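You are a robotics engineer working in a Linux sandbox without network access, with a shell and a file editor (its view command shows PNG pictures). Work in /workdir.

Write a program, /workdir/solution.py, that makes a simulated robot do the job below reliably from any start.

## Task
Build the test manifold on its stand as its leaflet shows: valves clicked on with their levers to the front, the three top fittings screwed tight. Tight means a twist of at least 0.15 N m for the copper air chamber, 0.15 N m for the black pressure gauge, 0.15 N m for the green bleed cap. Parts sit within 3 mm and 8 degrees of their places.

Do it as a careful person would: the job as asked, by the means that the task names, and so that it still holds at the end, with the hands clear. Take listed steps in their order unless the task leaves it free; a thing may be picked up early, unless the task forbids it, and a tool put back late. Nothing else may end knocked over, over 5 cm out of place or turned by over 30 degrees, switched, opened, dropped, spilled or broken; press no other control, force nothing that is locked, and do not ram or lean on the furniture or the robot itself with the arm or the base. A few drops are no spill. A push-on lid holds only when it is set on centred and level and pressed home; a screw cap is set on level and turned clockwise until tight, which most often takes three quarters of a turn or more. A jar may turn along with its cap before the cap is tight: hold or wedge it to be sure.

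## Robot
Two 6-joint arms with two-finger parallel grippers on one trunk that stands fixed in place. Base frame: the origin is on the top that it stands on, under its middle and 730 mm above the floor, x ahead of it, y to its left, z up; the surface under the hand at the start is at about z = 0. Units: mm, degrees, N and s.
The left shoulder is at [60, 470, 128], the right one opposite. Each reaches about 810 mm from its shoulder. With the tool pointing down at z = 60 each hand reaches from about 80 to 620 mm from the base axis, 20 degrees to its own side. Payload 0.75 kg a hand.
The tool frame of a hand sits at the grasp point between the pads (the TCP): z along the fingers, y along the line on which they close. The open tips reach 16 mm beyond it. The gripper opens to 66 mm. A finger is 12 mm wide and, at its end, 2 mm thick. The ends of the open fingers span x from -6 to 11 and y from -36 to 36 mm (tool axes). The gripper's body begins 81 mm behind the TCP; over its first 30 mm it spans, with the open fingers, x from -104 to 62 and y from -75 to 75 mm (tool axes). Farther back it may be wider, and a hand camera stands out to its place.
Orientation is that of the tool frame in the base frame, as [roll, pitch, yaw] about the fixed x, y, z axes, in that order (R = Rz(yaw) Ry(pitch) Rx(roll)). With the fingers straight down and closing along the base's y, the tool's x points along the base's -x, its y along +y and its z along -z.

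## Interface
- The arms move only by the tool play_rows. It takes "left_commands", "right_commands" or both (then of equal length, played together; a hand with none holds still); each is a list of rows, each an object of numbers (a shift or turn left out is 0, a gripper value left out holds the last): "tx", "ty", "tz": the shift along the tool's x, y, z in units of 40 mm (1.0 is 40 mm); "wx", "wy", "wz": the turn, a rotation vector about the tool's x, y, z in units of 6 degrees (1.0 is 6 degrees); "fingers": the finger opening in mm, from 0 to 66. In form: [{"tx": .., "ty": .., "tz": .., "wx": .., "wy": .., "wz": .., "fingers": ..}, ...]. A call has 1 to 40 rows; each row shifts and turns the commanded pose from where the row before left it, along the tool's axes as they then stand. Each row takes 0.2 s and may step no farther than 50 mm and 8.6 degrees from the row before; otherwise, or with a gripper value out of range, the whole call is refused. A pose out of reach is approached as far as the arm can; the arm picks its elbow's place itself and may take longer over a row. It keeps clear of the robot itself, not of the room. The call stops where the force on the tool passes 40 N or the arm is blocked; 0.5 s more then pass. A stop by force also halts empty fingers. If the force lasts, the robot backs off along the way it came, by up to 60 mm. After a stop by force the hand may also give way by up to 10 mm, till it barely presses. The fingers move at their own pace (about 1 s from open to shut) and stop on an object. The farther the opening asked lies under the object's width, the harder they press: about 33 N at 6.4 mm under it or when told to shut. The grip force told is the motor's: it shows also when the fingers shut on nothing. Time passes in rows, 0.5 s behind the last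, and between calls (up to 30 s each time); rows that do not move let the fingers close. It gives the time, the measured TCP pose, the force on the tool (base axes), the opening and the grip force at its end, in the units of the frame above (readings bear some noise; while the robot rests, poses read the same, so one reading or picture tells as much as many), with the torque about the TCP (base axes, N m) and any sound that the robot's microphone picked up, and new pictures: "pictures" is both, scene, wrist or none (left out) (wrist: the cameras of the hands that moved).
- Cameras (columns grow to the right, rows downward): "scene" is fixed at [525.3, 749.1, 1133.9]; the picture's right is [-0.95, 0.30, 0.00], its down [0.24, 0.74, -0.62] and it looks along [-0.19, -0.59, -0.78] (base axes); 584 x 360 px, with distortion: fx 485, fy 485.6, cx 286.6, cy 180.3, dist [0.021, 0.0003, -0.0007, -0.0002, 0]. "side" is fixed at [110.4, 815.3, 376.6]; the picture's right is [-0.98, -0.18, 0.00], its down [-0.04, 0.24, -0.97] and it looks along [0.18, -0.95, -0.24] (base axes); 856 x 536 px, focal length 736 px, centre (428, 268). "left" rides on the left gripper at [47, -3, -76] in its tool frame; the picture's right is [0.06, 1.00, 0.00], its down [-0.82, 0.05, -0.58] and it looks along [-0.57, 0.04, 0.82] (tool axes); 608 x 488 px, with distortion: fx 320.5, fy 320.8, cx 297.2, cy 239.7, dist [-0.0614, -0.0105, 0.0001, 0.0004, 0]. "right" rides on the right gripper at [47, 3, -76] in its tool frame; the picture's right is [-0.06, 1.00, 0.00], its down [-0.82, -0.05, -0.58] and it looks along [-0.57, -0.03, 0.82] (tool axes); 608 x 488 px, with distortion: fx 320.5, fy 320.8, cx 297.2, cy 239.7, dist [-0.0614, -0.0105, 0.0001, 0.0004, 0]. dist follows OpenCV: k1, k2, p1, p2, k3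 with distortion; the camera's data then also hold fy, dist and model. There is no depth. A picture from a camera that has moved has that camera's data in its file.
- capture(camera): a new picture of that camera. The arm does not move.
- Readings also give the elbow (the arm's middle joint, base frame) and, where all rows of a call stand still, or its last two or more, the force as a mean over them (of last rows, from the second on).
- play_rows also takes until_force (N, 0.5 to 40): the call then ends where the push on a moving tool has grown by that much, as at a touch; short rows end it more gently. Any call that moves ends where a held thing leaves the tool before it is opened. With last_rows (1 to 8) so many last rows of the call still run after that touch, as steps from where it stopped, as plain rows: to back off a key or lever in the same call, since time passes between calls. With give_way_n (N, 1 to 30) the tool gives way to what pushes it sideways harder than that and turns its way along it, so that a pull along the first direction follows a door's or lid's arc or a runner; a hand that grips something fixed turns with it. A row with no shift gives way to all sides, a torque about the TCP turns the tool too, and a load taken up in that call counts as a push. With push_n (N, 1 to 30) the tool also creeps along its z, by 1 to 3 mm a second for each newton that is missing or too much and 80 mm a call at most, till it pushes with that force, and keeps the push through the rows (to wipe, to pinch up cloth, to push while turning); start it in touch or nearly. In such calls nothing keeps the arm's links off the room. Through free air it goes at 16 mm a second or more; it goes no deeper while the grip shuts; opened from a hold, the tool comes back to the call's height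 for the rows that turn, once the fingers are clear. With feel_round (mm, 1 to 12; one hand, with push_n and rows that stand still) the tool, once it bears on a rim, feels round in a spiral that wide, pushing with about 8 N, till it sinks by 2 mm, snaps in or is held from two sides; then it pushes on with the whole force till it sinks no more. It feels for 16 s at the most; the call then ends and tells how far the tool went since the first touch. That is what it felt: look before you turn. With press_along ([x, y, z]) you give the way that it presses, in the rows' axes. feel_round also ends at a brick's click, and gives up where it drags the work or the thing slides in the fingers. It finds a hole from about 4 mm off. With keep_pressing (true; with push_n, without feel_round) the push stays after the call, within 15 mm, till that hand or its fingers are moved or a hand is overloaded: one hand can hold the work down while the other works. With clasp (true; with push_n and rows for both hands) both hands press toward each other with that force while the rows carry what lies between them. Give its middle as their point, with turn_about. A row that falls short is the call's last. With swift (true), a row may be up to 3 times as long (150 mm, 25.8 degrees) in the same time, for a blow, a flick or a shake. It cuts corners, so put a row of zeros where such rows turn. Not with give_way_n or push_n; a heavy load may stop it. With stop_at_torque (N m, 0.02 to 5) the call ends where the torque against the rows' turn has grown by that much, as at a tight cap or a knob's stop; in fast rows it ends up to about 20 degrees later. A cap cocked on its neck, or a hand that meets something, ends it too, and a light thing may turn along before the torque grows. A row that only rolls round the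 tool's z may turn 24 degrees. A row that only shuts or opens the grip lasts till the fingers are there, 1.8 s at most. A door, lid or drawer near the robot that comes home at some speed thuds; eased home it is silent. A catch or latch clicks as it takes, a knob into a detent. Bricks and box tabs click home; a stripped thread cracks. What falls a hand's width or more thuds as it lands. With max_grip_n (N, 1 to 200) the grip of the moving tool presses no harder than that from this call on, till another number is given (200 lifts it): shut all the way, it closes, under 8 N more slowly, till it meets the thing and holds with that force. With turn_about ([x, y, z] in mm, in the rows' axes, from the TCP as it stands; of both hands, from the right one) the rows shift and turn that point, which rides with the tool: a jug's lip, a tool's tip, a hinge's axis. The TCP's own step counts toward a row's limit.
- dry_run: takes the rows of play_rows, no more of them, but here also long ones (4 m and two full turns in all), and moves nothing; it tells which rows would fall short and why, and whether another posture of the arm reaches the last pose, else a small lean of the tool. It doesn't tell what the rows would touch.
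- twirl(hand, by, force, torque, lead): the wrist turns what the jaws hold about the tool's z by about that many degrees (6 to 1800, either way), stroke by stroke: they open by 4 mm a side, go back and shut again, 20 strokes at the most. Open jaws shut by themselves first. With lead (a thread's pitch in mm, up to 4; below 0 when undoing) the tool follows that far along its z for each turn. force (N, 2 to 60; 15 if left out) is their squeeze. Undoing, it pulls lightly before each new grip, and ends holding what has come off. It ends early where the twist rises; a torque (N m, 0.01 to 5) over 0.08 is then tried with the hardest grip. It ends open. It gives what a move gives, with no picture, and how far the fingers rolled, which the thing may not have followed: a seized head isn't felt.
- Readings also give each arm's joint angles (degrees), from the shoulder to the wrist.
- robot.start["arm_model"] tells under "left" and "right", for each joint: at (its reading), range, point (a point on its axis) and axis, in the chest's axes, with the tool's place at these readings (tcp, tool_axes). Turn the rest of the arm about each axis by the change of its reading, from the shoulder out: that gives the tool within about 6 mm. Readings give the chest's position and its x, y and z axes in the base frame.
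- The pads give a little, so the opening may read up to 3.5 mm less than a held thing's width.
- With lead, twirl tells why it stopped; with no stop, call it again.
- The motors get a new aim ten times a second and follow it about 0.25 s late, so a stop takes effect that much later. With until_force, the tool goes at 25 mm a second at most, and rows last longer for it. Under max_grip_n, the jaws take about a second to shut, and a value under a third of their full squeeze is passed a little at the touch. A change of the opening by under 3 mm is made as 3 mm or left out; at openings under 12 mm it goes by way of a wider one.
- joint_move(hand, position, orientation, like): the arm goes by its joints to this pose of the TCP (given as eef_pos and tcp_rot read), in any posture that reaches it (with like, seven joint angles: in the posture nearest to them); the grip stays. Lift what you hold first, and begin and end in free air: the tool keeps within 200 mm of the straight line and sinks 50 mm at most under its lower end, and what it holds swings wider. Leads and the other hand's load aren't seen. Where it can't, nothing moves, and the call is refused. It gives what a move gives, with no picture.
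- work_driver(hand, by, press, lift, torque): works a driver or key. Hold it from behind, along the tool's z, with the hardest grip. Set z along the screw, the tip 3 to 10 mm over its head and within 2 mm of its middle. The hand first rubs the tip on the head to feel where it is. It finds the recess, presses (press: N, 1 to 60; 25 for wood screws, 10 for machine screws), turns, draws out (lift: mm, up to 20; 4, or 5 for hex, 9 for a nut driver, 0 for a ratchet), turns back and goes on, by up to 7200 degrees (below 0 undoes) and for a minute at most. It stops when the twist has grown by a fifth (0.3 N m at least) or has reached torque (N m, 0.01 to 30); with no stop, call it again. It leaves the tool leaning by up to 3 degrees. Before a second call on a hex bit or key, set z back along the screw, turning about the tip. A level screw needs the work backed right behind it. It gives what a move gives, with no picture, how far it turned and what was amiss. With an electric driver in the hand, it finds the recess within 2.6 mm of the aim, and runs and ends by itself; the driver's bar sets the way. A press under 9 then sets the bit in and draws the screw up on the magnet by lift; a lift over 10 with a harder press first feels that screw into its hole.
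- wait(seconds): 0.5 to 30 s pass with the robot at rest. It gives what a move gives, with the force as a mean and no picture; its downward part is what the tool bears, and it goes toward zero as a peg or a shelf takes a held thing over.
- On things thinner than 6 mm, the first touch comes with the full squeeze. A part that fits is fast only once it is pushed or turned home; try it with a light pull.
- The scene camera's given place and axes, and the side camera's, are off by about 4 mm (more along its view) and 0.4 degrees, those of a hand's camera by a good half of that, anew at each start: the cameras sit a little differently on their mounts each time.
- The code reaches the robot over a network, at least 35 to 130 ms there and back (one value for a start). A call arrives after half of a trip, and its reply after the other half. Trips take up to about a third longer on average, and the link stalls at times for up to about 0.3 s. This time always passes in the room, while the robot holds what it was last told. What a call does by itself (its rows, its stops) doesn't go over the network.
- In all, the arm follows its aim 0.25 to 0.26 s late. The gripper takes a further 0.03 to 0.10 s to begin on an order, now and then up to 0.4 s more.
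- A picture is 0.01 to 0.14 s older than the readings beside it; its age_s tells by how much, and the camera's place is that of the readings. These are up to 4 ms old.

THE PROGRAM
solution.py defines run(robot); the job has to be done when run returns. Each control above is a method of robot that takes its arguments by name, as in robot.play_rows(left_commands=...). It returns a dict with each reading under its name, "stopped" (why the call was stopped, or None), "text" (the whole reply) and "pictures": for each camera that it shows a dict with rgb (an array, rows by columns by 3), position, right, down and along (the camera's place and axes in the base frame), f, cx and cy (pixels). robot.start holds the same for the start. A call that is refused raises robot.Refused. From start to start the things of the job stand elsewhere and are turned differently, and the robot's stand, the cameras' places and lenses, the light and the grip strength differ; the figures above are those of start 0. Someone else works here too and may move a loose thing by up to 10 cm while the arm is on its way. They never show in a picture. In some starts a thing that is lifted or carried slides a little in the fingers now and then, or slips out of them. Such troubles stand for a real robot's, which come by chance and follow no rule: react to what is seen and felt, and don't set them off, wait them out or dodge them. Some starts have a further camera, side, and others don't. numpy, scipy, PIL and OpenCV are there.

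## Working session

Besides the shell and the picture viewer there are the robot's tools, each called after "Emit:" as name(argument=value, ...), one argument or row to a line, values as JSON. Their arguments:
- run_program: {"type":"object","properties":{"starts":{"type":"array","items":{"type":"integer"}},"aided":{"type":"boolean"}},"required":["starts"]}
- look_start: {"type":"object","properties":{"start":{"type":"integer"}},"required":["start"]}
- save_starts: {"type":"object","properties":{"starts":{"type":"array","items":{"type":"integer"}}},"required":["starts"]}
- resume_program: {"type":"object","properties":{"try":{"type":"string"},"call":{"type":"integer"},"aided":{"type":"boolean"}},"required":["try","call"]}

Start 0 reads:
time: 0.0
left_eef_pos: [319.5, 151.4, 249.7]
left_tcp_rot: [179.0, -0.8, 179.6]
left_ft_force: [-0.6, -0.5, -0.5]
left_ft_torque: [0.02, -0.05, 0.01]
left_finger_gap: 66.1
left_finger_force: 0.0
left_joint angles: [50.9, 11.5, 0.0, 71.0, 0.0, 98.8, 50.4]
left_elbow: [134.2, 378.0, 410.0]
right_eef_pos: [329.5, -124.7, 249.9]
right_tcp_rot: [-179.0, -0.8, -179.5]
right_ft_force: [-0.3, 0.2, 0.2]
right_ft_torque: [-0.01, 0.01, -0.01]
right_finger_gap: 66.1
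right_finger_force: 0.1
right_joint angles: [52.0, 17.5, 0.0, 62.2, 0.1, 101.5, 51.5]
right_elbow: [151.0, -354.0, 395.9]
chest position: [0.0, 0.1, 128.0]
chest axes: [[1.0, 0.0004, 0.0], [-0.0004, 1.0, 0.0], [0.0, 0.0, 1.0]]
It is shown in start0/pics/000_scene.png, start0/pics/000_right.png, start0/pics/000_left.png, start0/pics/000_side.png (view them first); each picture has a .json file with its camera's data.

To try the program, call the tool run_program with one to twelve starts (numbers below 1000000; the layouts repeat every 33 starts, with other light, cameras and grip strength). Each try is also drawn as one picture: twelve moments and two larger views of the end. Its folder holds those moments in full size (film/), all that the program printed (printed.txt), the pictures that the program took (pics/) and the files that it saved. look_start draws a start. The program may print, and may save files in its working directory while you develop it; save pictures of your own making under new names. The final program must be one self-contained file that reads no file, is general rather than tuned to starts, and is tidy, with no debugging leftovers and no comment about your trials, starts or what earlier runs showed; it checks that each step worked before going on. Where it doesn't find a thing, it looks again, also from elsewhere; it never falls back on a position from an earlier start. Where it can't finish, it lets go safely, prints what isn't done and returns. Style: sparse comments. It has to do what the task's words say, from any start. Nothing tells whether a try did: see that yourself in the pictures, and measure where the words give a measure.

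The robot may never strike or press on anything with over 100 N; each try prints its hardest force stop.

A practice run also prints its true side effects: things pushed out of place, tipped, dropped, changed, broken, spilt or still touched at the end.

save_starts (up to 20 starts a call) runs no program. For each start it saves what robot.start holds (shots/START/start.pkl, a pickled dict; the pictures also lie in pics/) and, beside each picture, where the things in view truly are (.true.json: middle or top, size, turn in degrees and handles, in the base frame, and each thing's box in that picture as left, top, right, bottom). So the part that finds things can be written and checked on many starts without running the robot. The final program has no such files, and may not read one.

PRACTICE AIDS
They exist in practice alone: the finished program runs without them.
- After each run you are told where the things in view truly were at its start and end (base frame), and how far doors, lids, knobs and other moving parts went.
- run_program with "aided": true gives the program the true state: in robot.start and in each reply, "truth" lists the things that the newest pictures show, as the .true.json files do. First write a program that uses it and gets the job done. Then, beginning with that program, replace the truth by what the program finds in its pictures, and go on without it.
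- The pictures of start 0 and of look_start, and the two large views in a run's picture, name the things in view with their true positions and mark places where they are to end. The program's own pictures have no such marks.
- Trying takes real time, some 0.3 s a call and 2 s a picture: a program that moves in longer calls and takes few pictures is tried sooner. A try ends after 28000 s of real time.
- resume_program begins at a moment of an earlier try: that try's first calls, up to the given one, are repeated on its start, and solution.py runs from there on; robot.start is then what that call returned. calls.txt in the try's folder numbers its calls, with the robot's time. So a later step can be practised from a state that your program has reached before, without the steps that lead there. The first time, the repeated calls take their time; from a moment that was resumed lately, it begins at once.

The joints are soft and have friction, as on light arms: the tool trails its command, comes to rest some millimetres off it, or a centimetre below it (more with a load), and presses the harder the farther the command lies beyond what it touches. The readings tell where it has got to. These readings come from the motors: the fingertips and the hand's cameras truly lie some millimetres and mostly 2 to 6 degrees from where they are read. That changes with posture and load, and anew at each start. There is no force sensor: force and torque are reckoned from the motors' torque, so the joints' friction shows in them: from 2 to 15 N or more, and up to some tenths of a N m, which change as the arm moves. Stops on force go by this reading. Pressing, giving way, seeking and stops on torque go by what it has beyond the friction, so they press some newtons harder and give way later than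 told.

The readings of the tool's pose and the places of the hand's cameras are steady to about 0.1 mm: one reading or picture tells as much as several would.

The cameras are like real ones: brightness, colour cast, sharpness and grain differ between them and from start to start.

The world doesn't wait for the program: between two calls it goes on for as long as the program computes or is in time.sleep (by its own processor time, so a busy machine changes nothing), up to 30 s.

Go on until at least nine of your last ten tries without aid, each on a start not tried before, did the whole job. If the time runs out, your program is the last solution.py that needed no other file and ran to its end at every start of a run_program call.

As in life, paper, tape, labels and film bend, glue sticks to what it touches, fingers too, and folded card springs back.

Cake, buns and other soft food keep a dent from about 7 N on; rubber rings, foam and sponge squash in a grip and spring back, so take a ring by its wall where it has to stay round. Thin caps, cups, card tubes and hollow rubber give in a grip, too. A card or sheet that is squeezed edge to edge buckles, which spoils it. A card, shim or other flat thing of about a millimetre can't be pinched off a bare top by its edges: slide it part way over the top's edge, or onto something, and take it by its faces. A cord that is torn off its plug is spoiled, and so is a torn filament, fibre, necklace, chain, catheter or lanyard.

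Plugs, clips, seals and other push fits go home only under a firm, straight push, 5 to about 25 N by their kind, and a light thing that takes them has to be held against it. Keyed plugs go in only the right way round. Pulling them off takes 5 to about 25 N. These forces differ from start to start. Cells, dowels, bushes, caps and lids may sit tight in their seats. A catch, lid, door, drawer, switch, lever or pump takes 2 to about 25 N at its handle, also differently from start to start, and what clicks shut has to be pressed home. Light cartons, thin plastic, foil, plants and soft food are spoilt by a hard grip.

```bash
cd /workdir; ls -laR . | head -60; for f in start0/pics/*.json; do echo $f; cat $f; echo; done; nproc; free -g; python3 -V; pip list 2>/dev/null
```

```text
.:
total 16
drwxr-xr-x  4 agent agent 4096 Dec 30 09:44 .
drwxr-xr-x 22 root  root  4096 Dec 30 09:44 ..
drwxr-xr-x  2 agent agent 4096 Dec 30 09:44 pics
drwxr-xr-x  3 agent agent 4096 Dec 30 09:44 start0

./pics:
total 8
drwxr-xr-x 2 agent agent 4096 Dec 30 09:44 .
drwxr-xr-x 4 agent agent 4096 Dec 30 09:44 ..

./start0:
total 12
drwxr-xr-x 3 agent agent 4096 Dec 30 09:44 .
drwxr-xr-x 4 agent agent 4096 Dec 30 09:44 ..
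drwxr-xr-x 2 agent agent 4096 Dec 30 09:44 pics

./start0/pics:
total 1936
drwxr-xr-x 2 agent agent   4096 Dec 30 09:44 .
drwxr-xr-x 3 agent agent   4096 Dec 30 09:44 ..
-rw-r--r-- 1 agent agent    273 Jan  1  1970 000_left.json
-rw-r--r-- 1 agent agent 393425 Jan  1  1970 000_left.png
-rw-r--r-- 1 agent agent    277 Jan  1  1970 000_right.json
-rw-r--r-- 1 agent agent 439597 Jan  1  1970 000_right.png
-rw-r--r-- 1 agent agent    274 Jan  1  1970 000_scene.json
-rw-r--r-- 1 agent agent 354239 Jan  1  1970 000_scene.png
-rw-r--r-- 1 agent agent    192 Jan  1  1970 000_side.json
-rw-r--r-- 1 agent agent 761639 Jan  1  1970 000_side.png
start0/pics/000_left.json
{"position": [273.9, 147.1, 324.9], "right": [-0.054, 0.9984, 0.0182], "down": [0.8251, 0.0343, 0.5639], "along": [0.5624, 0.0455, -0.8256], "f": 320.5, "cx": 297.2, "cy": 239.7, "fy": 320.8, "dist": [-0.0614, -0.0105, 0.0001, 0.0004, 0], "model": "radial", "age_s": 0.019}
start0/pics/000_right.json
{"position": [284.4, -120.8, 327.2], "right": [0.0506, 0.9985, -0.0182], "down": [0.8255, -0.0317, 0.5634], "along": [0.5621, -0.0436, -0.8259], "f": 320.5, "cx": 297.2, "cy": 239.7, "fy": 320.8, "dist": [-0.0614, -0.0105, 0.0001, 0.0004, 0], "model": "radial", "age_s": 0.025}
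start0/pics/000_scene.json
{"position": [525.3, 749.1, 1133.9], "right": [-0.9526, 0.3043, 0.0], "down": [0.2378, 0.7445, -0.6238], "along": [-0.1898, -0.5943, -0.7816], "f": 485.0, "cx": 286.6, "cy": 180.3, "fy": 485.6, "dist": [0.021, 0.0003, -0.0007, -0.0002, 0], "model": "radial", "age_s": 0.084}
start0/pics/000_side.json
{"position": [110.4, 815.3, 376.6], "right": [-0.9831, -0.1833, 0.0], "down": [-0.0448, 0.24, -0.9697], "along": [0.1778, -0.9533, -0.2442], "f": 736.3, "cx": 428.0, "cy": 268.0, "age_s": 0.1}
2
               total        used        free      shared  buff/cache   available
Mem:               3           0           3           0           0           3
Swap:              0           0           0
Python 3.13.15
```

View /workdir/start0/pics/000_scene.png

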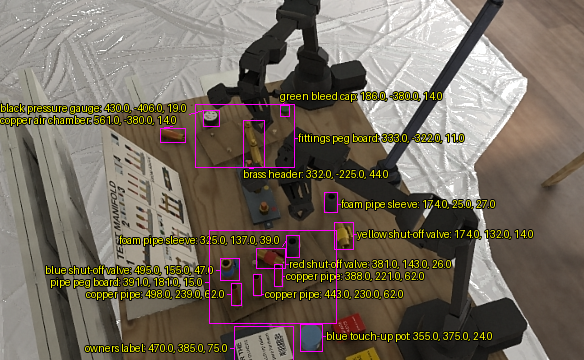

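View /workdir/start0/pics/000_side.png

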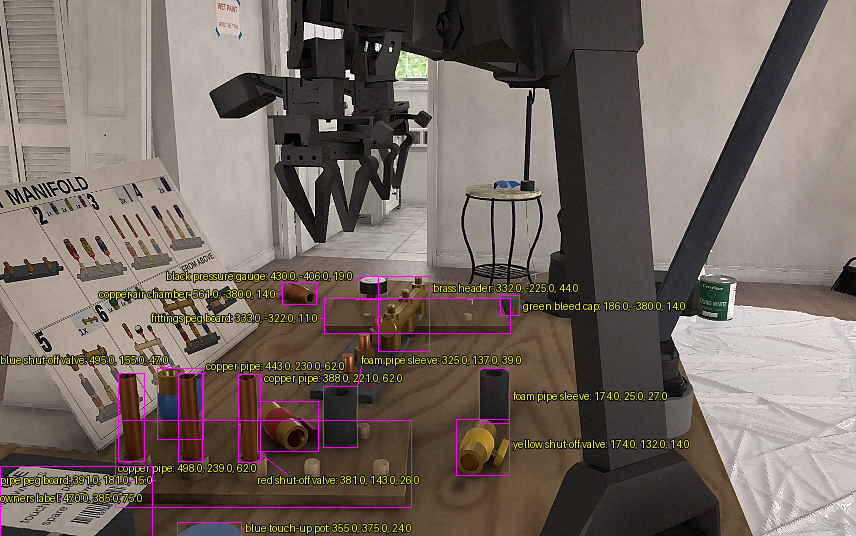

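View /workdir/start0/pics/000_left.png

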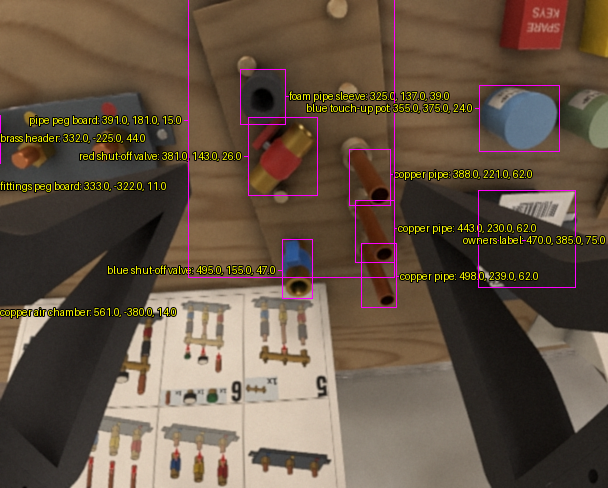

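View /workdir/start0/pics/000_right.png

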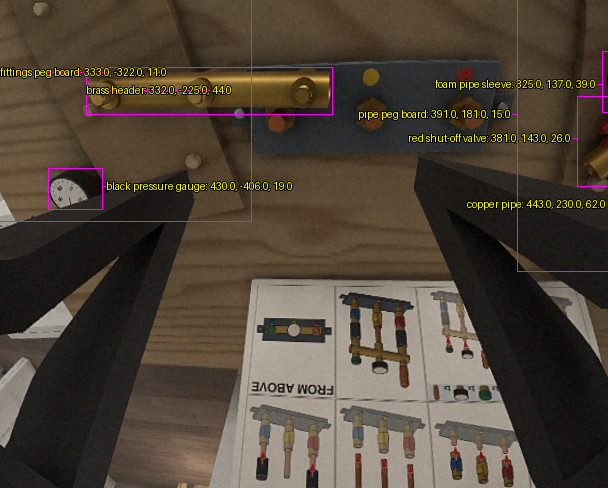

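Emit:
save_starts(
  starts=[0,1,2,3,4,5,6,7,8,9,10,11,12,13,14,15,16,17,18,19],
)

```text
shots/0: start.pkl, pics/000_scene.true.json, pics/000_right.true.json, pics/000_left.true.json, pics/000_side.true.json
shots/1: start.pkl, pics/000_scene.true.json, pics/000_right.true.json, pics/000_left.true.json, pics/000_side.true.json
shots/2: start.pkl, pics/000_scene.true.json, pics/000_right.true.json, pics/000_left.true.json, pics/000_side.true.json
shots/3: start.pkl, pics/000_scene.true.json, pics/000_right.true.json, pics/000_left.true.json, pics/000_side.true.json
shots/4: start.pkl, pics/000_scene.true.json, pics/000_right.true.json, pics/000_left.true.json, pics/000_side.true.json
shots/5: start.pkl, pics/000_scene.true.json, pics/000_right.true.json, pics/000_left.true.json, pics/000_side.true.json
shots/6: start.pkl, pics/000_scene.true.json, pics/000_right.true.json, pics/000_left.true.json, pics/000_side.true.json
shots/7: start.pkl, pics/000_scene.true.json, pics/000_right.true.json, pics/000_left.true.json, pics/000_side.true.json
shots/8: start.pkl, pics/000_scene.true.json, pics/000_right.true.json, pics/000_left.true.json, pics/000_side.true.json
shots/9: start.pkl, pics/000_scene.true.json, pics/000_right.true.json, pics/000_left.true.json, pics/000_side.true.json
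shots/10: start.pkl, pics/000_scene.true.json, pics/000_right.true.json, pics/000_left.true.json, pics/000_side.true.json
shots/11: start.pkl, pics/000_scene.true.json, pics/000_right.true.json, pics/000_left.true.json, pics/000_side.true.json
shots/12: start.pkl, pics/000_scene.true.json, pics/000_right.true.json, pics/000_left.true.json, pics/000_side.true.json
shots/13: start.pkl, pics/000_scene.true.json, pics/000_right.true.json, pics/000_left.true.json, pics/000_side.true.json
shots/14: start.pkl, pics/000_scene.true.json, pics/000_right.true.json, pics/000_left.true.json, pics/000_side.true.json
shots/15: start.pkl, pics/000_scene.true.json, pics/000_right.true.json, pics/000_left.true.json, pics/000_side.true.json
shots/16: start.pkl, pics/000_scene.true.json, pics/000_right.true.json, pics/000_left.true.json, pics/000_side.true.json
shots/17: start.pkl, pics/000_scene.true.json, pics/000_right.true.json, pics/000_left.true.json, pics/000_side.true.json
shots/18: start.pkl, pics/000_scene.true.json, pics/000_right.true.json, pics/000_left.true.json, pics/000_side.true.json
shots/19: start.pkl, pics/000_scene.true.json, pics/000_right.true.json, pics/000_left.true.json, pics/000_side.true.json
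```

Emit:
save_starts(
  starts=[20,21,22,23,24,25,26,27,28,29,30,31,32,33,34,35,36,37,38,39],
)

```text
shots/20: start.pkl, pics/000_scene.true.json, pics/000_right.true.json, pics/000_left.true.json, pics/000_side.true.json
shots/21: start.pkl, pics/000_scene.true.json, pics/000_right.true.json, pics/000_left.true.json, pics/000_side.true.json
shots/22: start.pkl, pics/000_scene.true.json, pics/000_right.true.json, pics/000_left.true.json, pics/000_side.true.json
shots/23: start.pkl, pics/000_scene.true.json, pics/000_right.true.json, pics/000_left.true.json, pics/000_side.true.json
shots/24: start.pkl, pics/000_scene.true.json, pics/000_right.true.json, pics/000_left.true.json, pics/000_side.true.json
shots/25: start.pkl, pics/000_scene.true.json, pics/000_right.true.json, pics/000_left.true.json, pics/000_side.true.json
shots/26: start.pkl, pics/000_scene.true.json, pics/000_right.true.json, pics/000_left.true.json, pics/000_side.true.json
shots/27: start.pkl, pics/000_scene.true.json, pics/000_right.true.json, pics/000_left.true.json, pics/000_side.true.json
shots/28: start.pkl, pics/000_scene.true.json, pics/000_right.true.json, pics/000_left.true.json, pics/000_side.true.json
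shots/29: start.pkl, pics/000_scene.true.json, pics/000_right.true.json, pics/000_left.true.json, pics/000_side.true.json
shots/30: start.pkl, pics/000_scene.true.json, pics/000_right.true.json, pics/000_left.true.json, pics/000_side.true.json
shots/31: start.pkl, pics/000_scene.true.json, pics/000_right.true.json, pics/000_left.true.json, pics/000_side.true.json
shots/32: start.pkl, pics/000_scene.true.json, pics/000_right.true.json, pics/000_left.true.json, pics/000_side.true.json
shots/33: start.pkl, pics/000_scene.true.json, pics/000_right.true.json, pics/000_left.true.json, pics/000_side.true.json
shots/34: start.pkl, pics/000_scene.true.json, pics/000_right.true.json, pics/000_left.true.json, pics/000_side.true.json
shots/35: start.pkl, pics/000_scene.true.json, pics/000_right.true.json, pics/000_left.true.json, pics/000_side.true.json
shots/36: start.pkl, pics/000_scene.true.json, pics/000_right.true.json, pics/000_left.true.json, pics/000_side.true.json
shots/37: start.pkl, pics/000_scene.true.json, pics/000_right.true.json, pics/000_left.true.json, pics/000_side.true.json
shots/38: start.pkl, pics/000_scene.true.json, pics/000_right.true.json, pics/000_left.true.json, pics/000_side.true.json
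shots/39: start.pkl, pics/000_scene.true.json, pics/000_right.true.json, pics/000_left.true.json, pics/000_side.true.json
```

```bash
cd /workdir; ls -R shots/0; cat shots/0/pics/000_scene.true.json; echo; python3 -c "
import pickle,pprint
s=pickle.load(open('shots/0/start.pkl','rb'))
for k,v in s.items():
    if k=='pictures':
        for c,p in v.items(): print(c,{a:(b.shape if hasattr(b,'shape') else b) for a,b in p.items()})
    else: print(k,':',v)
"; python3 -c "
import numpy,scipy,cv2,PIL;print(numpy.__version__,scipy.__version__,cv2.__version__,PIL.__version__)"; python3 -c "import matplotlib" ; which gcc g++ cc; python3 -c "import torch"; python3 -c "import sklearn"
```

```text
shots/0:
pics
start.pkl

shots/0/pics:
000_left.json
000_left.png
000_left.true.json
000_right.json
000_right.png
000_right.true.json
000_scene.json
000_scene.png
000_scene.true.json
000_side.json
000_side.png
000_side.true.json
{"time_s": 0.0, "things": [{"name": "copper pipe", "centre": [498.0, 239.0, 62.0], "size": [16.0, 16.0, 100.0], "yaw": -81.0, "tilt": 0, "foot_top_z": [12.0, 112.0], "box": [231, 283, 241, 305]}, {"name": "copper pipe", "centre": [443.0, 230.0, 62.0], "size": [16.0, 16.0, 100.0], "yaw": -81.0, "tilt": 0, "foot_top_z": [12.0, 112.0], "box": [253, 274, 261, 295]}, {"name": "copper pipe", "centre": [388.0, 221.0, 62.0], "size": [16.0, 16.0, 100.0], "yaw": -81.0, "tilt": 0, "foot_top_z": [12.0, 112.0], "box": [274, 264, 282, 286]}, {"name": "foam pipe sleeve", "centre": [174.0, 25.0, 27.0], "size": [34.0, 34.0, 54.0], "yaw": 79.0, "tilt": 0, "foot_top_z": [0.0, 54.0], "box": [324, 192, 337, 212]}, {"name": "foam pipe sleeve", "centre": [325.0, 137.0, 39.0], "size": [34.0, 34.0, 54.0], "yaw": 22.0, "tilt": 0, "foot_top_z": [12.0, 66.0], "box": [286, 235, 299, 257]},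 {"name": "brass header", "centre": [332.0, -225.0, 44.0], "size": [200.0, 27.0, 64.0], "yaw": 87.0, "tilt": 0, "foot_top_z": [12.0, 76.0], "box": [243, 120, 264, 167]}, {"name": "red shut-off valve", "centre": [381.0, 143.0, 26.0], "size": [32.0, 45.0, 70.0], "yaw": -135.0, "tilt": 90, "foot_top_z": [4.0, 48.0], "box": [256, 248, 285, 268]}, {"name": "yellow shut-off valve", "centre": [174.0, 132.0, 14.0], "size": [32.0, 45.0, 70.0], "yaw": -6.0, "tilt": 90, "foot_top_z": [-8.0, 36.0], "box": [334, 222, 353, 249]}, {"name": "blue shut-off valve", "centre": [495.0, 155.0, 47.0], "size": [32.0, 45.0, 70.0], "yaw": -81.0, "tilt": 0, "foot_top_z": [12.0, 82.0], "box": [220, 258, 239, 280]}, {"name": "copper air chamber", "centre": [561.0, -380.0, 14.0], "size": [27.0, 27.0, 77.0], "yaw": 143.0, "tilt": 90, "foot_top_z": [0.0, 27.0], "box": [160, 128, 185, 142]}, {"name": "black pressure gauge", "centre": [430.0, -406.0, 19.0], "size": [50.0, 50.0, 38.0], "yaw": 121.0, "tilt": 0, "foot_top_z": [0.0, 38.0], "box": [203, 110, 219, 126]}, {"name": "green bleed cap", "centre": [186.0, -380.0, 14.0], "size": [30.0, 30.0, 28.0], "yaw": 79.0, "tilt": 0, "foot_top_z": [0.0, 28.0], "box": [280, 105, 289, 116]}, {"name": "pipe peg board", "centre": [391.0, 181.0, 15.0], "size": [150.0, 290.0, 30.0], "yaw": -81.0, "tilt": 0, "foot_top_z": [0.0, 30.0], "box": [209, 230, 336, 323]}, {"name": "fittings peg board", "centre": [333.0, -322.0, 11.0], "size": [150.0, 290.0, 21.0], "yaw": -79.0, "tilt": 0, "foot_top_z": [0.0, 21.0], "box": [195, 104, 294, 167]}, {"name": "blue touch-up pot", "centre": [355.0, 375.0, 24.0], "size": [50.0, 50.0, 47.0], "yaw": -90.0, "tilt": 0, "foot_top_z": [0.0, 47.0], "box": [300, 324, 322, 351]}, {"name": "owners label", "centre": [470.0, 385.0, 75.0], "size":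 [76.0, 114.0, 0.0], "yaw": -90.0, "tilt": 0, "foot_top_z": [75.0, 76.0], "box": [234, 326, 293, 365]}]}
stopped : None
text : time: 0.0
left_eef_pos: [319.5, 151.4, 249.7]
left_tcp_rot: [179.0, -0.8, 179.6]
left_ft_force: [-0.6, -0.5, -0.5]
left_ft_torque: [0.02, -0.05, 0.01]
left_finger_gap: 66.1
left_finger_force: 0.0
left_joint angles: [50.9, 11.5, 0.0, 71.0, 0.0, 98.8, 50.4]
left_elbow: [134.2, 378.0, 410.0]
right_eef_pos: [329.5, -124.7, 249.9]
right_tcp_rot: [-179.0, -0.8, -179.5]
right_ft_force: [-0.3, 0.2, 0.2]
right_ft_torque: [-0.01, 0.01, -0.01]
right_finger_gap: 66.1
right_finger_force: 0.1
right_joint angles: [52.0, 17.5, 0.0, 62.2, 0.1, 101.5, 51.5]
right_elbow: [151.0, -354.0, 395.9]
chest position: [0.0, 0.1, 128.0]
chest axes: [[1.0, 0.0004, 0.0], [-0.0004, 1.0, 0.0], [0.0, 0.0, 1.0]]
time : 0.0
left_eef_pos : [319.5, 151.4, 249.7]
left_tcp_rot : [179.0, -0.8, 179.6]
left_ft_force : [-0.6, -0.5, -0.5]
left_ft_torque : [0.02, -0.05, 0.01]
left_finger_gap : 66.1
left_finger_force : 0.0
left_joint angles : [50.9, 11.5, 0.0, 71.0, 0.0, 98.8, 50.4]
left_elbow : [134.2, 378.0, 410.0]
right_eef_pos : [329.5, -124.7, 249.9]
right_tcp_rot : [-179.0, -0.8, -179.5]
right_ft_force : [-0.3, 0.2, 0.2]
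right_ft_torque : [-0.01, 0.01, -0.01]
right_finger_gap : 66.1
right_finger_force : 0.1
right_joint angles : [52.0, 17.5, 0.0, 62.2, 0.1, 101.5, 51.5]
right_elbow : [151.0, -354.0, 395.9]
chest position : [0.0, 0.1, 128.0]
chest axes : [[1.0, 0.0004, 0.0], [-0.0004, 1.0, 0.0], [0.0, 0.0, 1.0]]
scene {'position': (3,), 'right': (3,), 'down': (3,), 'along': (3,), 'f': 485.0, 'cx': 286.6, 'cy': 180.3, 'fy': 485.6, 'dist': (5,), 'model': 'radial', 'age_s': 0.084, 'rgb': (360, 584, 3)}
right {'position': (3,), 'right': (3,), 'down': (3,), 'along': (3,), 'f': 320.5, 'cx': 297.2, 'cy': 239.7, 'fy': 320.8, 'dist': (5,), 'model': 'radial', 'age_s': 0.025, 'rgb': (488, 608, 3)}
left {'position': (3,), 'right': (3,), 'down': (3,), 'along': (3,), 'f': 320.5, 'cx': 297.2, 'cy': 239.7, 'fy': 320.8, 'dist': (5,), 'model': 'radial', 'age_s': 0.019, 'rgb': (488, 608, 3)}
side {'position': (3,), 'right': (3,), 'down': (3,), 'along': (3,), 'f': 736.3, 'cx': 428.0, 'cy': 268.0, 'age_s': 0.1, 'rgb': (536, 856, 3)}
arm_model : {'left': {'at': [50.85, 11.48, 0.0, 71.03, -0.02, 98.79, 50.41], 'range': [[-175.0, 175.0], [-104.0, 70.0], [0.0, 0.0], [2.0, 178.0], [-175.0, 175.0], [-105.0, 126.0], [-175.0, 175.0]], 'point': [[60.0, 470.0, -48.0], [60.0, 470.0, 0.0], [60.0, 470.0, 0.0], [134.5, 378.4, 282.2], [259.7, 224.7, 308.2], [322.3, 147.8, 321.3], [320.9, 149.6, 216.6]], 'axis': [[0.0, 0.0, -1.0], [0.7755, 0.6313, 0.0], [0.0, 0.0, 0.0], [0.7755, 0.6313, 0.0], [-0.6259, 0.7689, -0.1303], [0.7755, 0.6314, 0.0004], [0.014, -0.0179, 0.9997]], 'slides': [False, False, False, False, False, False, False], 'tcp': [319.6, 151.3, 121.6], 'tool_axes': [[-0.9999, 0.0067, 0.0134], [0.0069, 0.9998, 0.0178], [-0.0132, 0.0178, -0.9998]]}, 'right': {'at': [52.01, 17.51, 0.0, 62.24, 0.06, 101.52, 51.54], 'range':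 [[-175.0, 175.0], [-104.0, 70.0], [0.0, 0.0], [2.0, 178.0], [-175.0, 175.0], [-105.0, 126.0], [-175.0, 175.0]], 'point': [[60.0, -470.0, -48.0], [60.0, -470.0, 0.0], [60.0, -470.0, 0.0], [150.5, -354.1, 268.2], [271.6, -199.0, 303.8], [332.2, -121.4, 321.6], [330.7, -123.2, 216.9]], 'axis': [[0.0, 0.0, 1.0], [-0.7882, 0.6155, 0.0], [0.0, 0.0, 0.0], [-0.7882, 0.6155, 0.0], [0.6056, 0.7756, 0.178], [-0.7883, 0.6153, 0.001], [-0.0145, -0.0168, -0.9998]], 'slides': [False, False, False, False, False, False, False], 'tcp': [329.4, -124.8, 121.9], 'tool_axes': [[-0.9999, -0.0075, 0.0138], [-0.0078, 0.9998, -0.0167], [-0.0137, -0.0168, -0.9998]]}}
2.3.5 1.16.1 4.12.0 12.3.0Traceback (most recent call last):
  File "<string>", line 1, in <module>
    import matplotlib
ModuleNotFoundError: No module named 'matplotlib'
which: no gcc in (/usr/local/sbin:/usr/local/bin:/usr/sbin:/usr/bin:/sbin:/bin)
which: no g++ in (/usr/local/sbin:/usr/local/bin:/usr/sbin:/usr/bin:/sbin:/bin)
which: no cc in (/usr/local/sbin:/usr/local/bin:/usr/sbin:/usr/bin:/sbin:/bin)
Traceback (most recent call last):
  File "<string>", line 1, in <module>
    import torch
ModuleNotFoundError: No module named 'torch'
Traceback (most recent call last):
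  File "<string>", line 1, in <module>
    import sklearn
ModuleNotFoundError: No module named 'sklearn'
```

```bash
cd /workdir; mkdir -p dev v; cat > dev/common.py <<'E'
import pickle, json, numpy as np, cv2, glob, os
def load(s):
    return pickle.load(open(f'/workdir/shots/{s}/start.pkl','rb'))
def truth(s):
    T={}
    out=[]
    for f in sorted(glob.glob(f'/workdir/shots/{s}/pics/*.true.json')):
        for t in json.load(open(f))['things']:
            k=(t['name'],tuple(t['centre']))
            if k not in T:
                T[k]=t; out.append(t)
    return out
def save(name,rgb):
    cv2.imwrite('/workdir/v/'+name+'.png',cv2.cvtColor(np.ascontiguousarray(rgb),cv2.COLOR_RGB2BGR))
def up(rgb,k):
    return cv2.resize(rgb,None,fx=k,fy=k,interpolation=cv2.INTER_CUBIC)
def mosaic(ims,n):
    h=max(i.shape[0] for i in ims); w=max(i.shape[1] for i in ims)
    r=(len(ims)+n-1)//n
    M=np.zeros((h*r,w*n,3),np.uint8)
    for k,i in enumerate(ims):
        M[k//n*h:k//n*h+i.shape[0],k%n*w:k%n*w+i.shape[1]]=i
    return M
E
cd dev; python3 -c "
from common import *
for s in range(34):
    st=load(s)
    print('==',s,list(st['pictures']),st['pictures']['scene']['position'],st['left_eef_pos'],st['right_eef_pos'])
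    for t in sorted(truth(s),key=lambda t:t['name']):
        if s<3: print('   ',t['name'],t['centre'],t['size'],t['yaw'],t['tilt'],{k:v for k,v in t.items() if k not in('name','centre','size','yaw','tilt','box','foot_top_z')})
st=load(0)
save('a',up(st['pictures']['side']['rgb'][140:470,0:300],4))
save('b',up(st['pictures']['scene']['rgb'][60:360,80:420],4))
"
```

```text
== 0 ['scene', 'right', 'left', 'side'] [ 525.3  749.1 1133.9] [319.5, 151.4, 249.7] [329.5, -124.7, 249.9]
    black pressure gauge [430.0, -406.0, 19.0] [50.0, 50.0, 38.0] 121.0 0 {}
    blue shut-off valve [495.0, 155.0, 47.0] [32.0, 45.0, 70.0] -81.0 0 {}
    blue touch-up pot [355.0, 375.0, 24.0] [50.0, 50.0, 47.0] -90.0 0 {}
    brass header [332.0, -225.0, 44.0] [200.0, 27.0, 64.0] 87.0 0 {}
    copper air chamber [561.0, -380.0, 14.0] [27.0, 27.0, 77.0] 143.0 90 {}
    copper pipe [498.0, 239.0, 62.0] [16.0, 16.0, 100.0] -81.0 0 {}
    copper pipe [443.0, 230.0, 62.0] [16.0, 16.0, 100.0] -81.0 0 {}
    copper pipe [388.0, 221.0, 62.0] [16.0, 16.0, 100.0] -81.0 0 {}
    fittings peg board [333.0, -322.0, 11.0] [150.0, 290.0, 21.0] -79.0 0 {}
    foam pipe sleeve [174.0, 25.0, 27.0] [34.0, 34.0, 54.0] 79.0 0 {}
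    foam pipe sleeve [325.0, 137.0, 39.0] [34.0, 34.0, 54.0] 22.0 0 {}
    green bleed cap [186.0, -380.0, 14.0] [30.0, 30.0, 28.0] 79.0 0 {}
    owners label [470.0, 385.0, 75.0] [76.0, 114.0, 0.0] -90.0 0 {}
    pipe peg board [391.0, 181.0, 15.0] [150.0, 290.0, 30.0] -81.0 0 {}
    red shut-off valve [381.0, 143.0, 26.0] [32.0, 45.0, 70.0] -135.0 90 {}
    yellow shut-off valve [174.0, 132.0, 14.0] [32.0, 45.0, 70.0] -6.0 90 {}
== 1 ['scene', 'right', 'left', 'side'] [932.4 275.4 695.6] [336.7, 106.2, 226.3] [314.5, -160.2, 227.8]
    black pressure gauge [362.0, -492.0, 19.0] [50.0, 50.0, 38.0] 14.0 0 {}
    blue shut-off valve [535.0, 30.0, 18.0] [32.0, 45.0, 70.0] -45.0 77 {}
    blue touch-up pot [355.0, 325.0, 24.0] [50.0, 50.0, 47.0] -90.0 0 {}
    brass header [215.0, -199.0, 38.0] [200.0, 27.0, 64.0] -78.0 4 {}
    copper air chamber [505.0, -382.0, 25.0] [27.0, 27.0, 77.0] 156.0 90 {}
    copper pipe [485.0, 135.0, 62.0] [16.0, 16.0, 100.0] -90.0 0 {}
    copper pipe [429.0, 135.0, 62.0] [16.0, 16.0, 100.0] -90.0 0 {}
    copper pipe [373.0, 135.0, 62.0] [16.0, 16.0, 100.0] -90.0 0 {}
    fittings peg board [378.0, -366.0, 11.0] [150.0, 290.0, 21.0] -91.0 0 {}
    foam pipe sleeve [498.0, 218.0, 27.0] [34.0, 34.0, 54.0] 128.0 0 {}
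    foam pipe sleeve [199.0, 82.0, 27.0] [34.0, 34.0, 54.0] 0.0 0 {}
    green bleed cap [363.0, -371.0, 26.0] [30.0, 30.0, 28.0] 59.0 0 {}
    owners label [470.0, 335.0, 75.0] [76.0, 114.0, 0.0] -90.0 0 {}
    pipe peg board [370.0, 95.0, 15.0] [150.0, 290.0, 30.0] -90.0 0 {}
    red shut-off valve [428.0, 52.0, 26.0] [32.0, 45.0, 70.0] 116.0 90 {}
    yellow shut-off valve [268.0, 53.0, 47.0] [32.0, 45.0, 70.0] -90.0 0 {}
== 2 ['scene', 'right', 'left', 'side'] [-151.8  522.3  784. ] [404.2, 357.0, 250.2] [395.4, -470.2, 243.1]
    black pressure gauge [282.0, -455.0, 19.0] [50.0, 50.0, 38.0] -151.0 0 {}
    blue shut-off valve [408.0, 145.0, 20.0] [32.0, 45.0, 70.0] -44.0 77 {}
    blue touch-up pot [305.0, 375.0, 24.0] [50.0, 50.0, 47.0] -90.0 0 {}
    brass header [349.0, -214.0, 44.0] [200.0, 27.0, 64.0] 178.0 0 {}
    copper air chamber [445.0, -98.0, 14.0] [27.0, 27.0, 77.0] 30.0 90 {}
    copper pipe [360.0, 228.0, 62.0] [16.0, 16.0, 100.0] -90.0 0 {}
    copper pipe [304.0, 228.0, 62.0] [16.0, 16.0, 100.0] -90.0 0 {}
    copper pipe [248.0, 229.0, 62.0] [16.0, 16.0, 100.0] -90.0 0 {}
    foam pipe sleeve [181.0, 288.0, 27.0] [34.0, 34.0, 54.0] -119.0 0 {}
    foam pipe sleeve [221.0, -46.0, 27.0] [34.0, 34.0, 54.0] -141.0 0 {}
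    green bleed cap [198.0, -448.0, 14.0] [30.0, 30.0, 28.0] 63.0 0 {}
    green touch-up pot [305.0, 465.0, 24.0] [50.0, 50.0, 47.0] -90.0 0 {}
    label feeder [446.0, 385.0, 38.0] [120.0, 118.0, 75.0] -90.0 0 {}
    owners label [420.0, 385.0, 75.0] [76.0, 114.0, 0.0] -90.0 0 {}
    red shut-off valve [237.0, 123.0, 26.0] [32.0, 45.0, 70.0] -67.0 90 {}
    yellow shut-off valve [128.0, 105.0, 22.0] [32.0, 45.0, 70.0] -99.0 87 {}
== 3 ['scene', 'right', 'left', 'side'] [-230.1  275.5  816.2] [318.7, 151.5, 227.0] [315.5, -157.0, 227.4]
== 4 ['scene', 'right', 'left', 'side'] [-225.8  365.2  693.1] [349.6, 46.2, 225.1] [344.1, -236.5, 227.9]
== 5 ['scene', 'right', 'left', 'side'] [ 794.7  535.9 1009.6] [287.8, 9.3, 225.1] [322.5, -265.7, 255.2]
== 6 ['scene', 'right', 'left', 'side'] [-235.4 -624.6 1072.8] [339.5, 96.7, 226.6] [349.8, -227.7, 228.0]
== 7 ['scene', 'right', 'left', 'side'] [ 951.5 -352.9  739.2] [348.3, 57.9, 226.0] [316.0, -157.7, 260.2]
== 8 ['scene', 'right', 'left', 'side'] [938.4 473.5 978.2] [285.1, 45.7, 272.0] [357.8, -214.1, 227.8]
== 9 ['scene', 'right', 'left', 'side'] [-112.   396.5  822.7] [315.6, 159.3, 266.4] [396.0, -468.7, 260.5]
== 10 ['scene', 'right', 'left', 'side'] [ 864.  -100.4  797.8] [334.2, 113.7, 226.5] [332.5, -116.3, 247.8]
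== 11 ['scene', 'right', 'left', 'side'] [ -43.3 -564.4  836.7] [311.5, 166.6, 227.6] [395.1, -469.8, 220.5]
== 12 ['scene', 'right', 'left', 'side'] [  30.4 -667.7  854.7] [325.3, 137.7, 227.3] [395.0, -471.2, 220.8]
== 13 ['scene', 'right', 'left', 'side'] [ 842.6 -256.5  886.3] [360.4, 211.9, 226.9] [341.1, -85.5, 226.3]
== 14 ['scene', 'right', 'left', 'side'] [ 886.3 -473.3  612.8] [347.3, 233.0, 227.9] [346.3, -64.3, 225.6]
== 15 ['scene', 'right', 'left', 'side'] [1002.4 -270.5  757.5] [338.4, 98.5, 226.5] [394.9, -471.2, 219.3]
== 16 ['scene', 'right', 'left', 'side'] [ 37.5 357.9 910.1] [330.7, 123.3, 226.4] [311.8, -165.0, 227.5]
== 17 ['scene', 'right', 'left', 'side'] [979.7 -32.7 668.9] [326.3, 137.0, 266.9] [324.2, -138.4, 226.9]
== 18 ['scene', 'right', 'left', 'side'] [-160.   327.8  833.8] [329.3, 127.3, 226.4] [287.6, -206.7, 281.9]
== 19 ['scene', 'right', 'left', 'side'] [ 420.  -672.3  863.2] [331.5, 254.6, 228.0] [284.9, -39.2, 267.5]
== 20 ['scene', 'right', 'left', 'side'] [-158.5  328.4  913.3] [356.0, 219.0, 227.7] [272.1, -93.8, 272.5]
== 21 ['scene', 'right', 'left', 'side'] [ 817.5 -278.7  931. ] [364.9, 202.9, 227.5] [341.9, -80.1, 225.9]
== 22 ['scene', 'right', 'left', 'side'] [ 991.4 -156.8  687. ] [298.2, 190.9, 272.3] [343.4, -77.2, 225.4]
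== 23 ['scene', 'right', 'left', 'side'] [ 808.4 -598.1  685.9] [315.6, 159.3, 227.1] [339.8, -89.3, 226.8]
== 24 ['scene', 'right', 'left', 'side'] [ 817.5 -389.3  898. ] [316.9, 156.1, 227.3] [336.4, -102.1, 226.3]
== 25 ['scene', 'right', 'left', 'side'] [-291.8 1008.8 1259.7] [340.8, 90.6, 226.2] [316.3, -157.0, 275.0]
== 26 ['scene', 'right', 'left', 'side'] [ 940.1 -444.   675.8] [328.2, 132.2, 250.2] [335.6, -105.6, 226.5]
== 27 ['scene', 'right', 'left', 'side'] [ 159.2 -827.2  641.3] [327.0, 132.4, 227.0] [305.8, -177.4, 295.4]
== 28 ['scene', 'right', 'left', 'side'] [ 910.4 -112.8  830.1] [366.9, 250.3, 227.6] [335.2, -105.0, 226.5]
== 29 ['scene', 'right', 'left', 'side'] [ 669.9 -678.8  705.7] [307.6, 175.3, 284.7] [343.1, -77.4, 251.9]
== 30 ['scene', 'right', 'left', 'side'] [-348.6  501.1  994.2] [340.0, 92.0, 226.1] [302.9, -183.0, 275.7]
== 31 ['scene', 'right', 'left', 'side'] [ 817.9 -285.3  883.6] [315.7, 159.2, 261.1] [270.2, -99.8, 271.8]
== 32 ['scene', 'right', 'left', 'side'] [-248.8 -687.8 1217. ] [329.1, 127.5, 227.0] [294.5, -196.3, 295.8]
== 33 ['scene', 'right', 'left', 'side'] [-102.  -789.8 1221.6] [336.9, 104.7, 226.2] [362.3, -207.3, 227.3]
```

View /workdir/v/a.png

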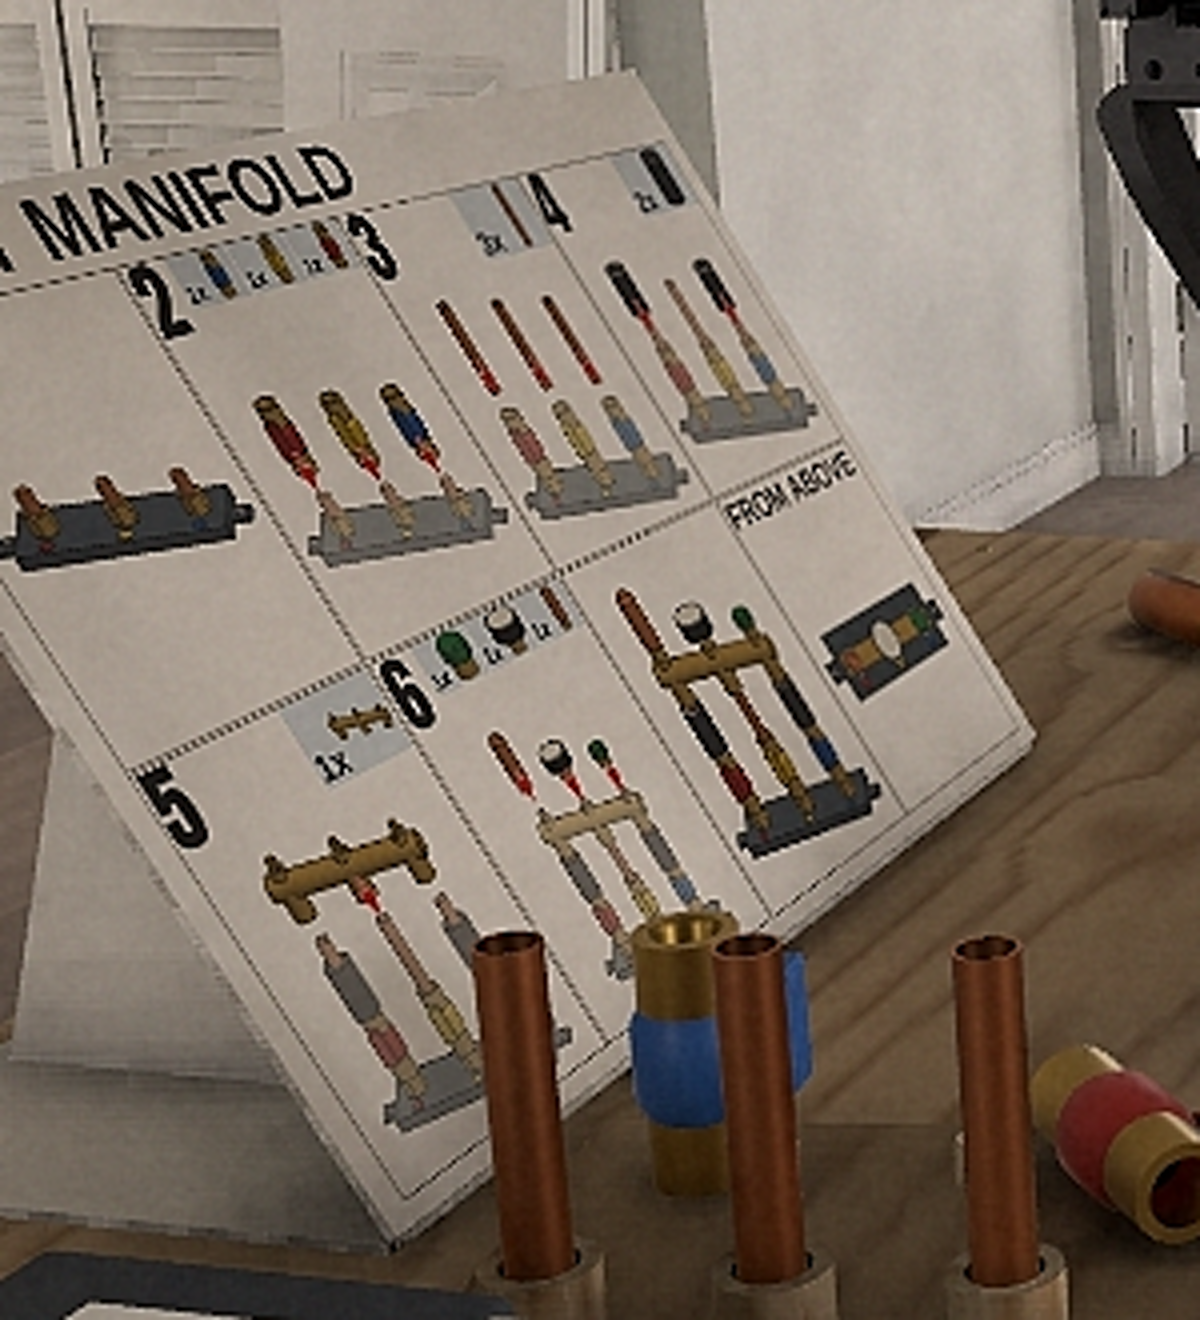

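View /workdir/v/b.png

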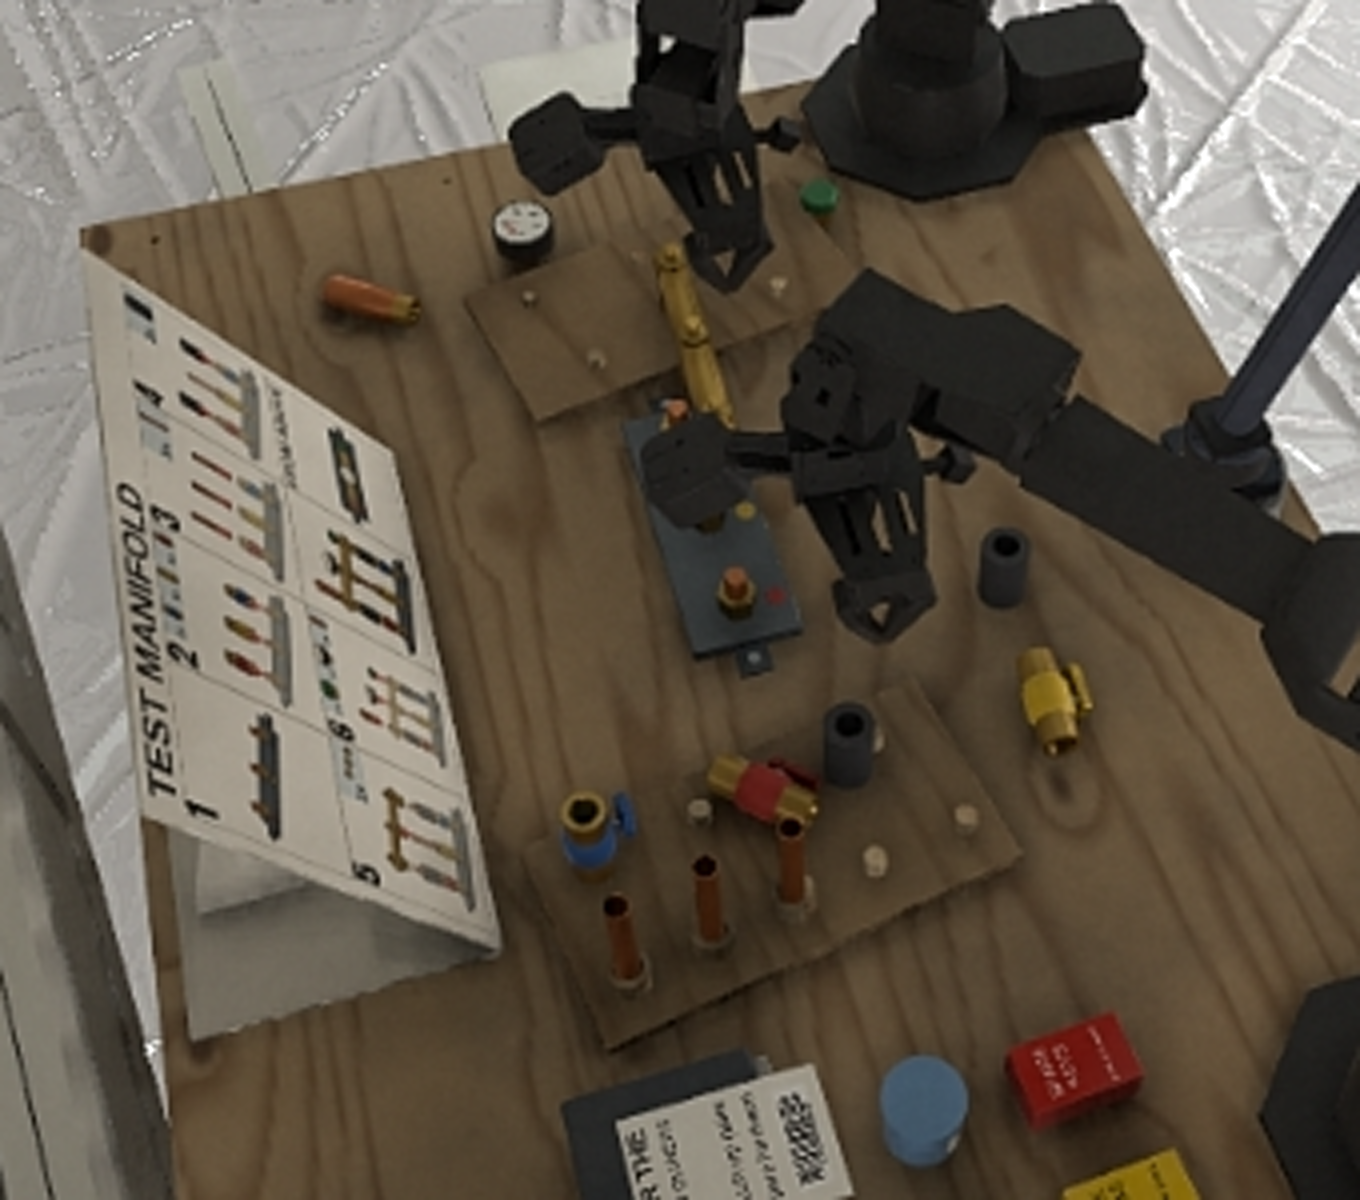

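```bash
cd /workdir/dev; python3 -c "
from common import *
for g in range(3):
    ims=[]
    for s in range(g*12,g*12+12):
        im=load(s)['pictures']['scene']['rgb'].copy()
        cv2.putText(im,str(s),(5,25),0,0.9,(255,0,0),2)
        ims.append(im)
    save('m%d'%g,mosaic(ims,3))
"
```

```text
(no output)
```

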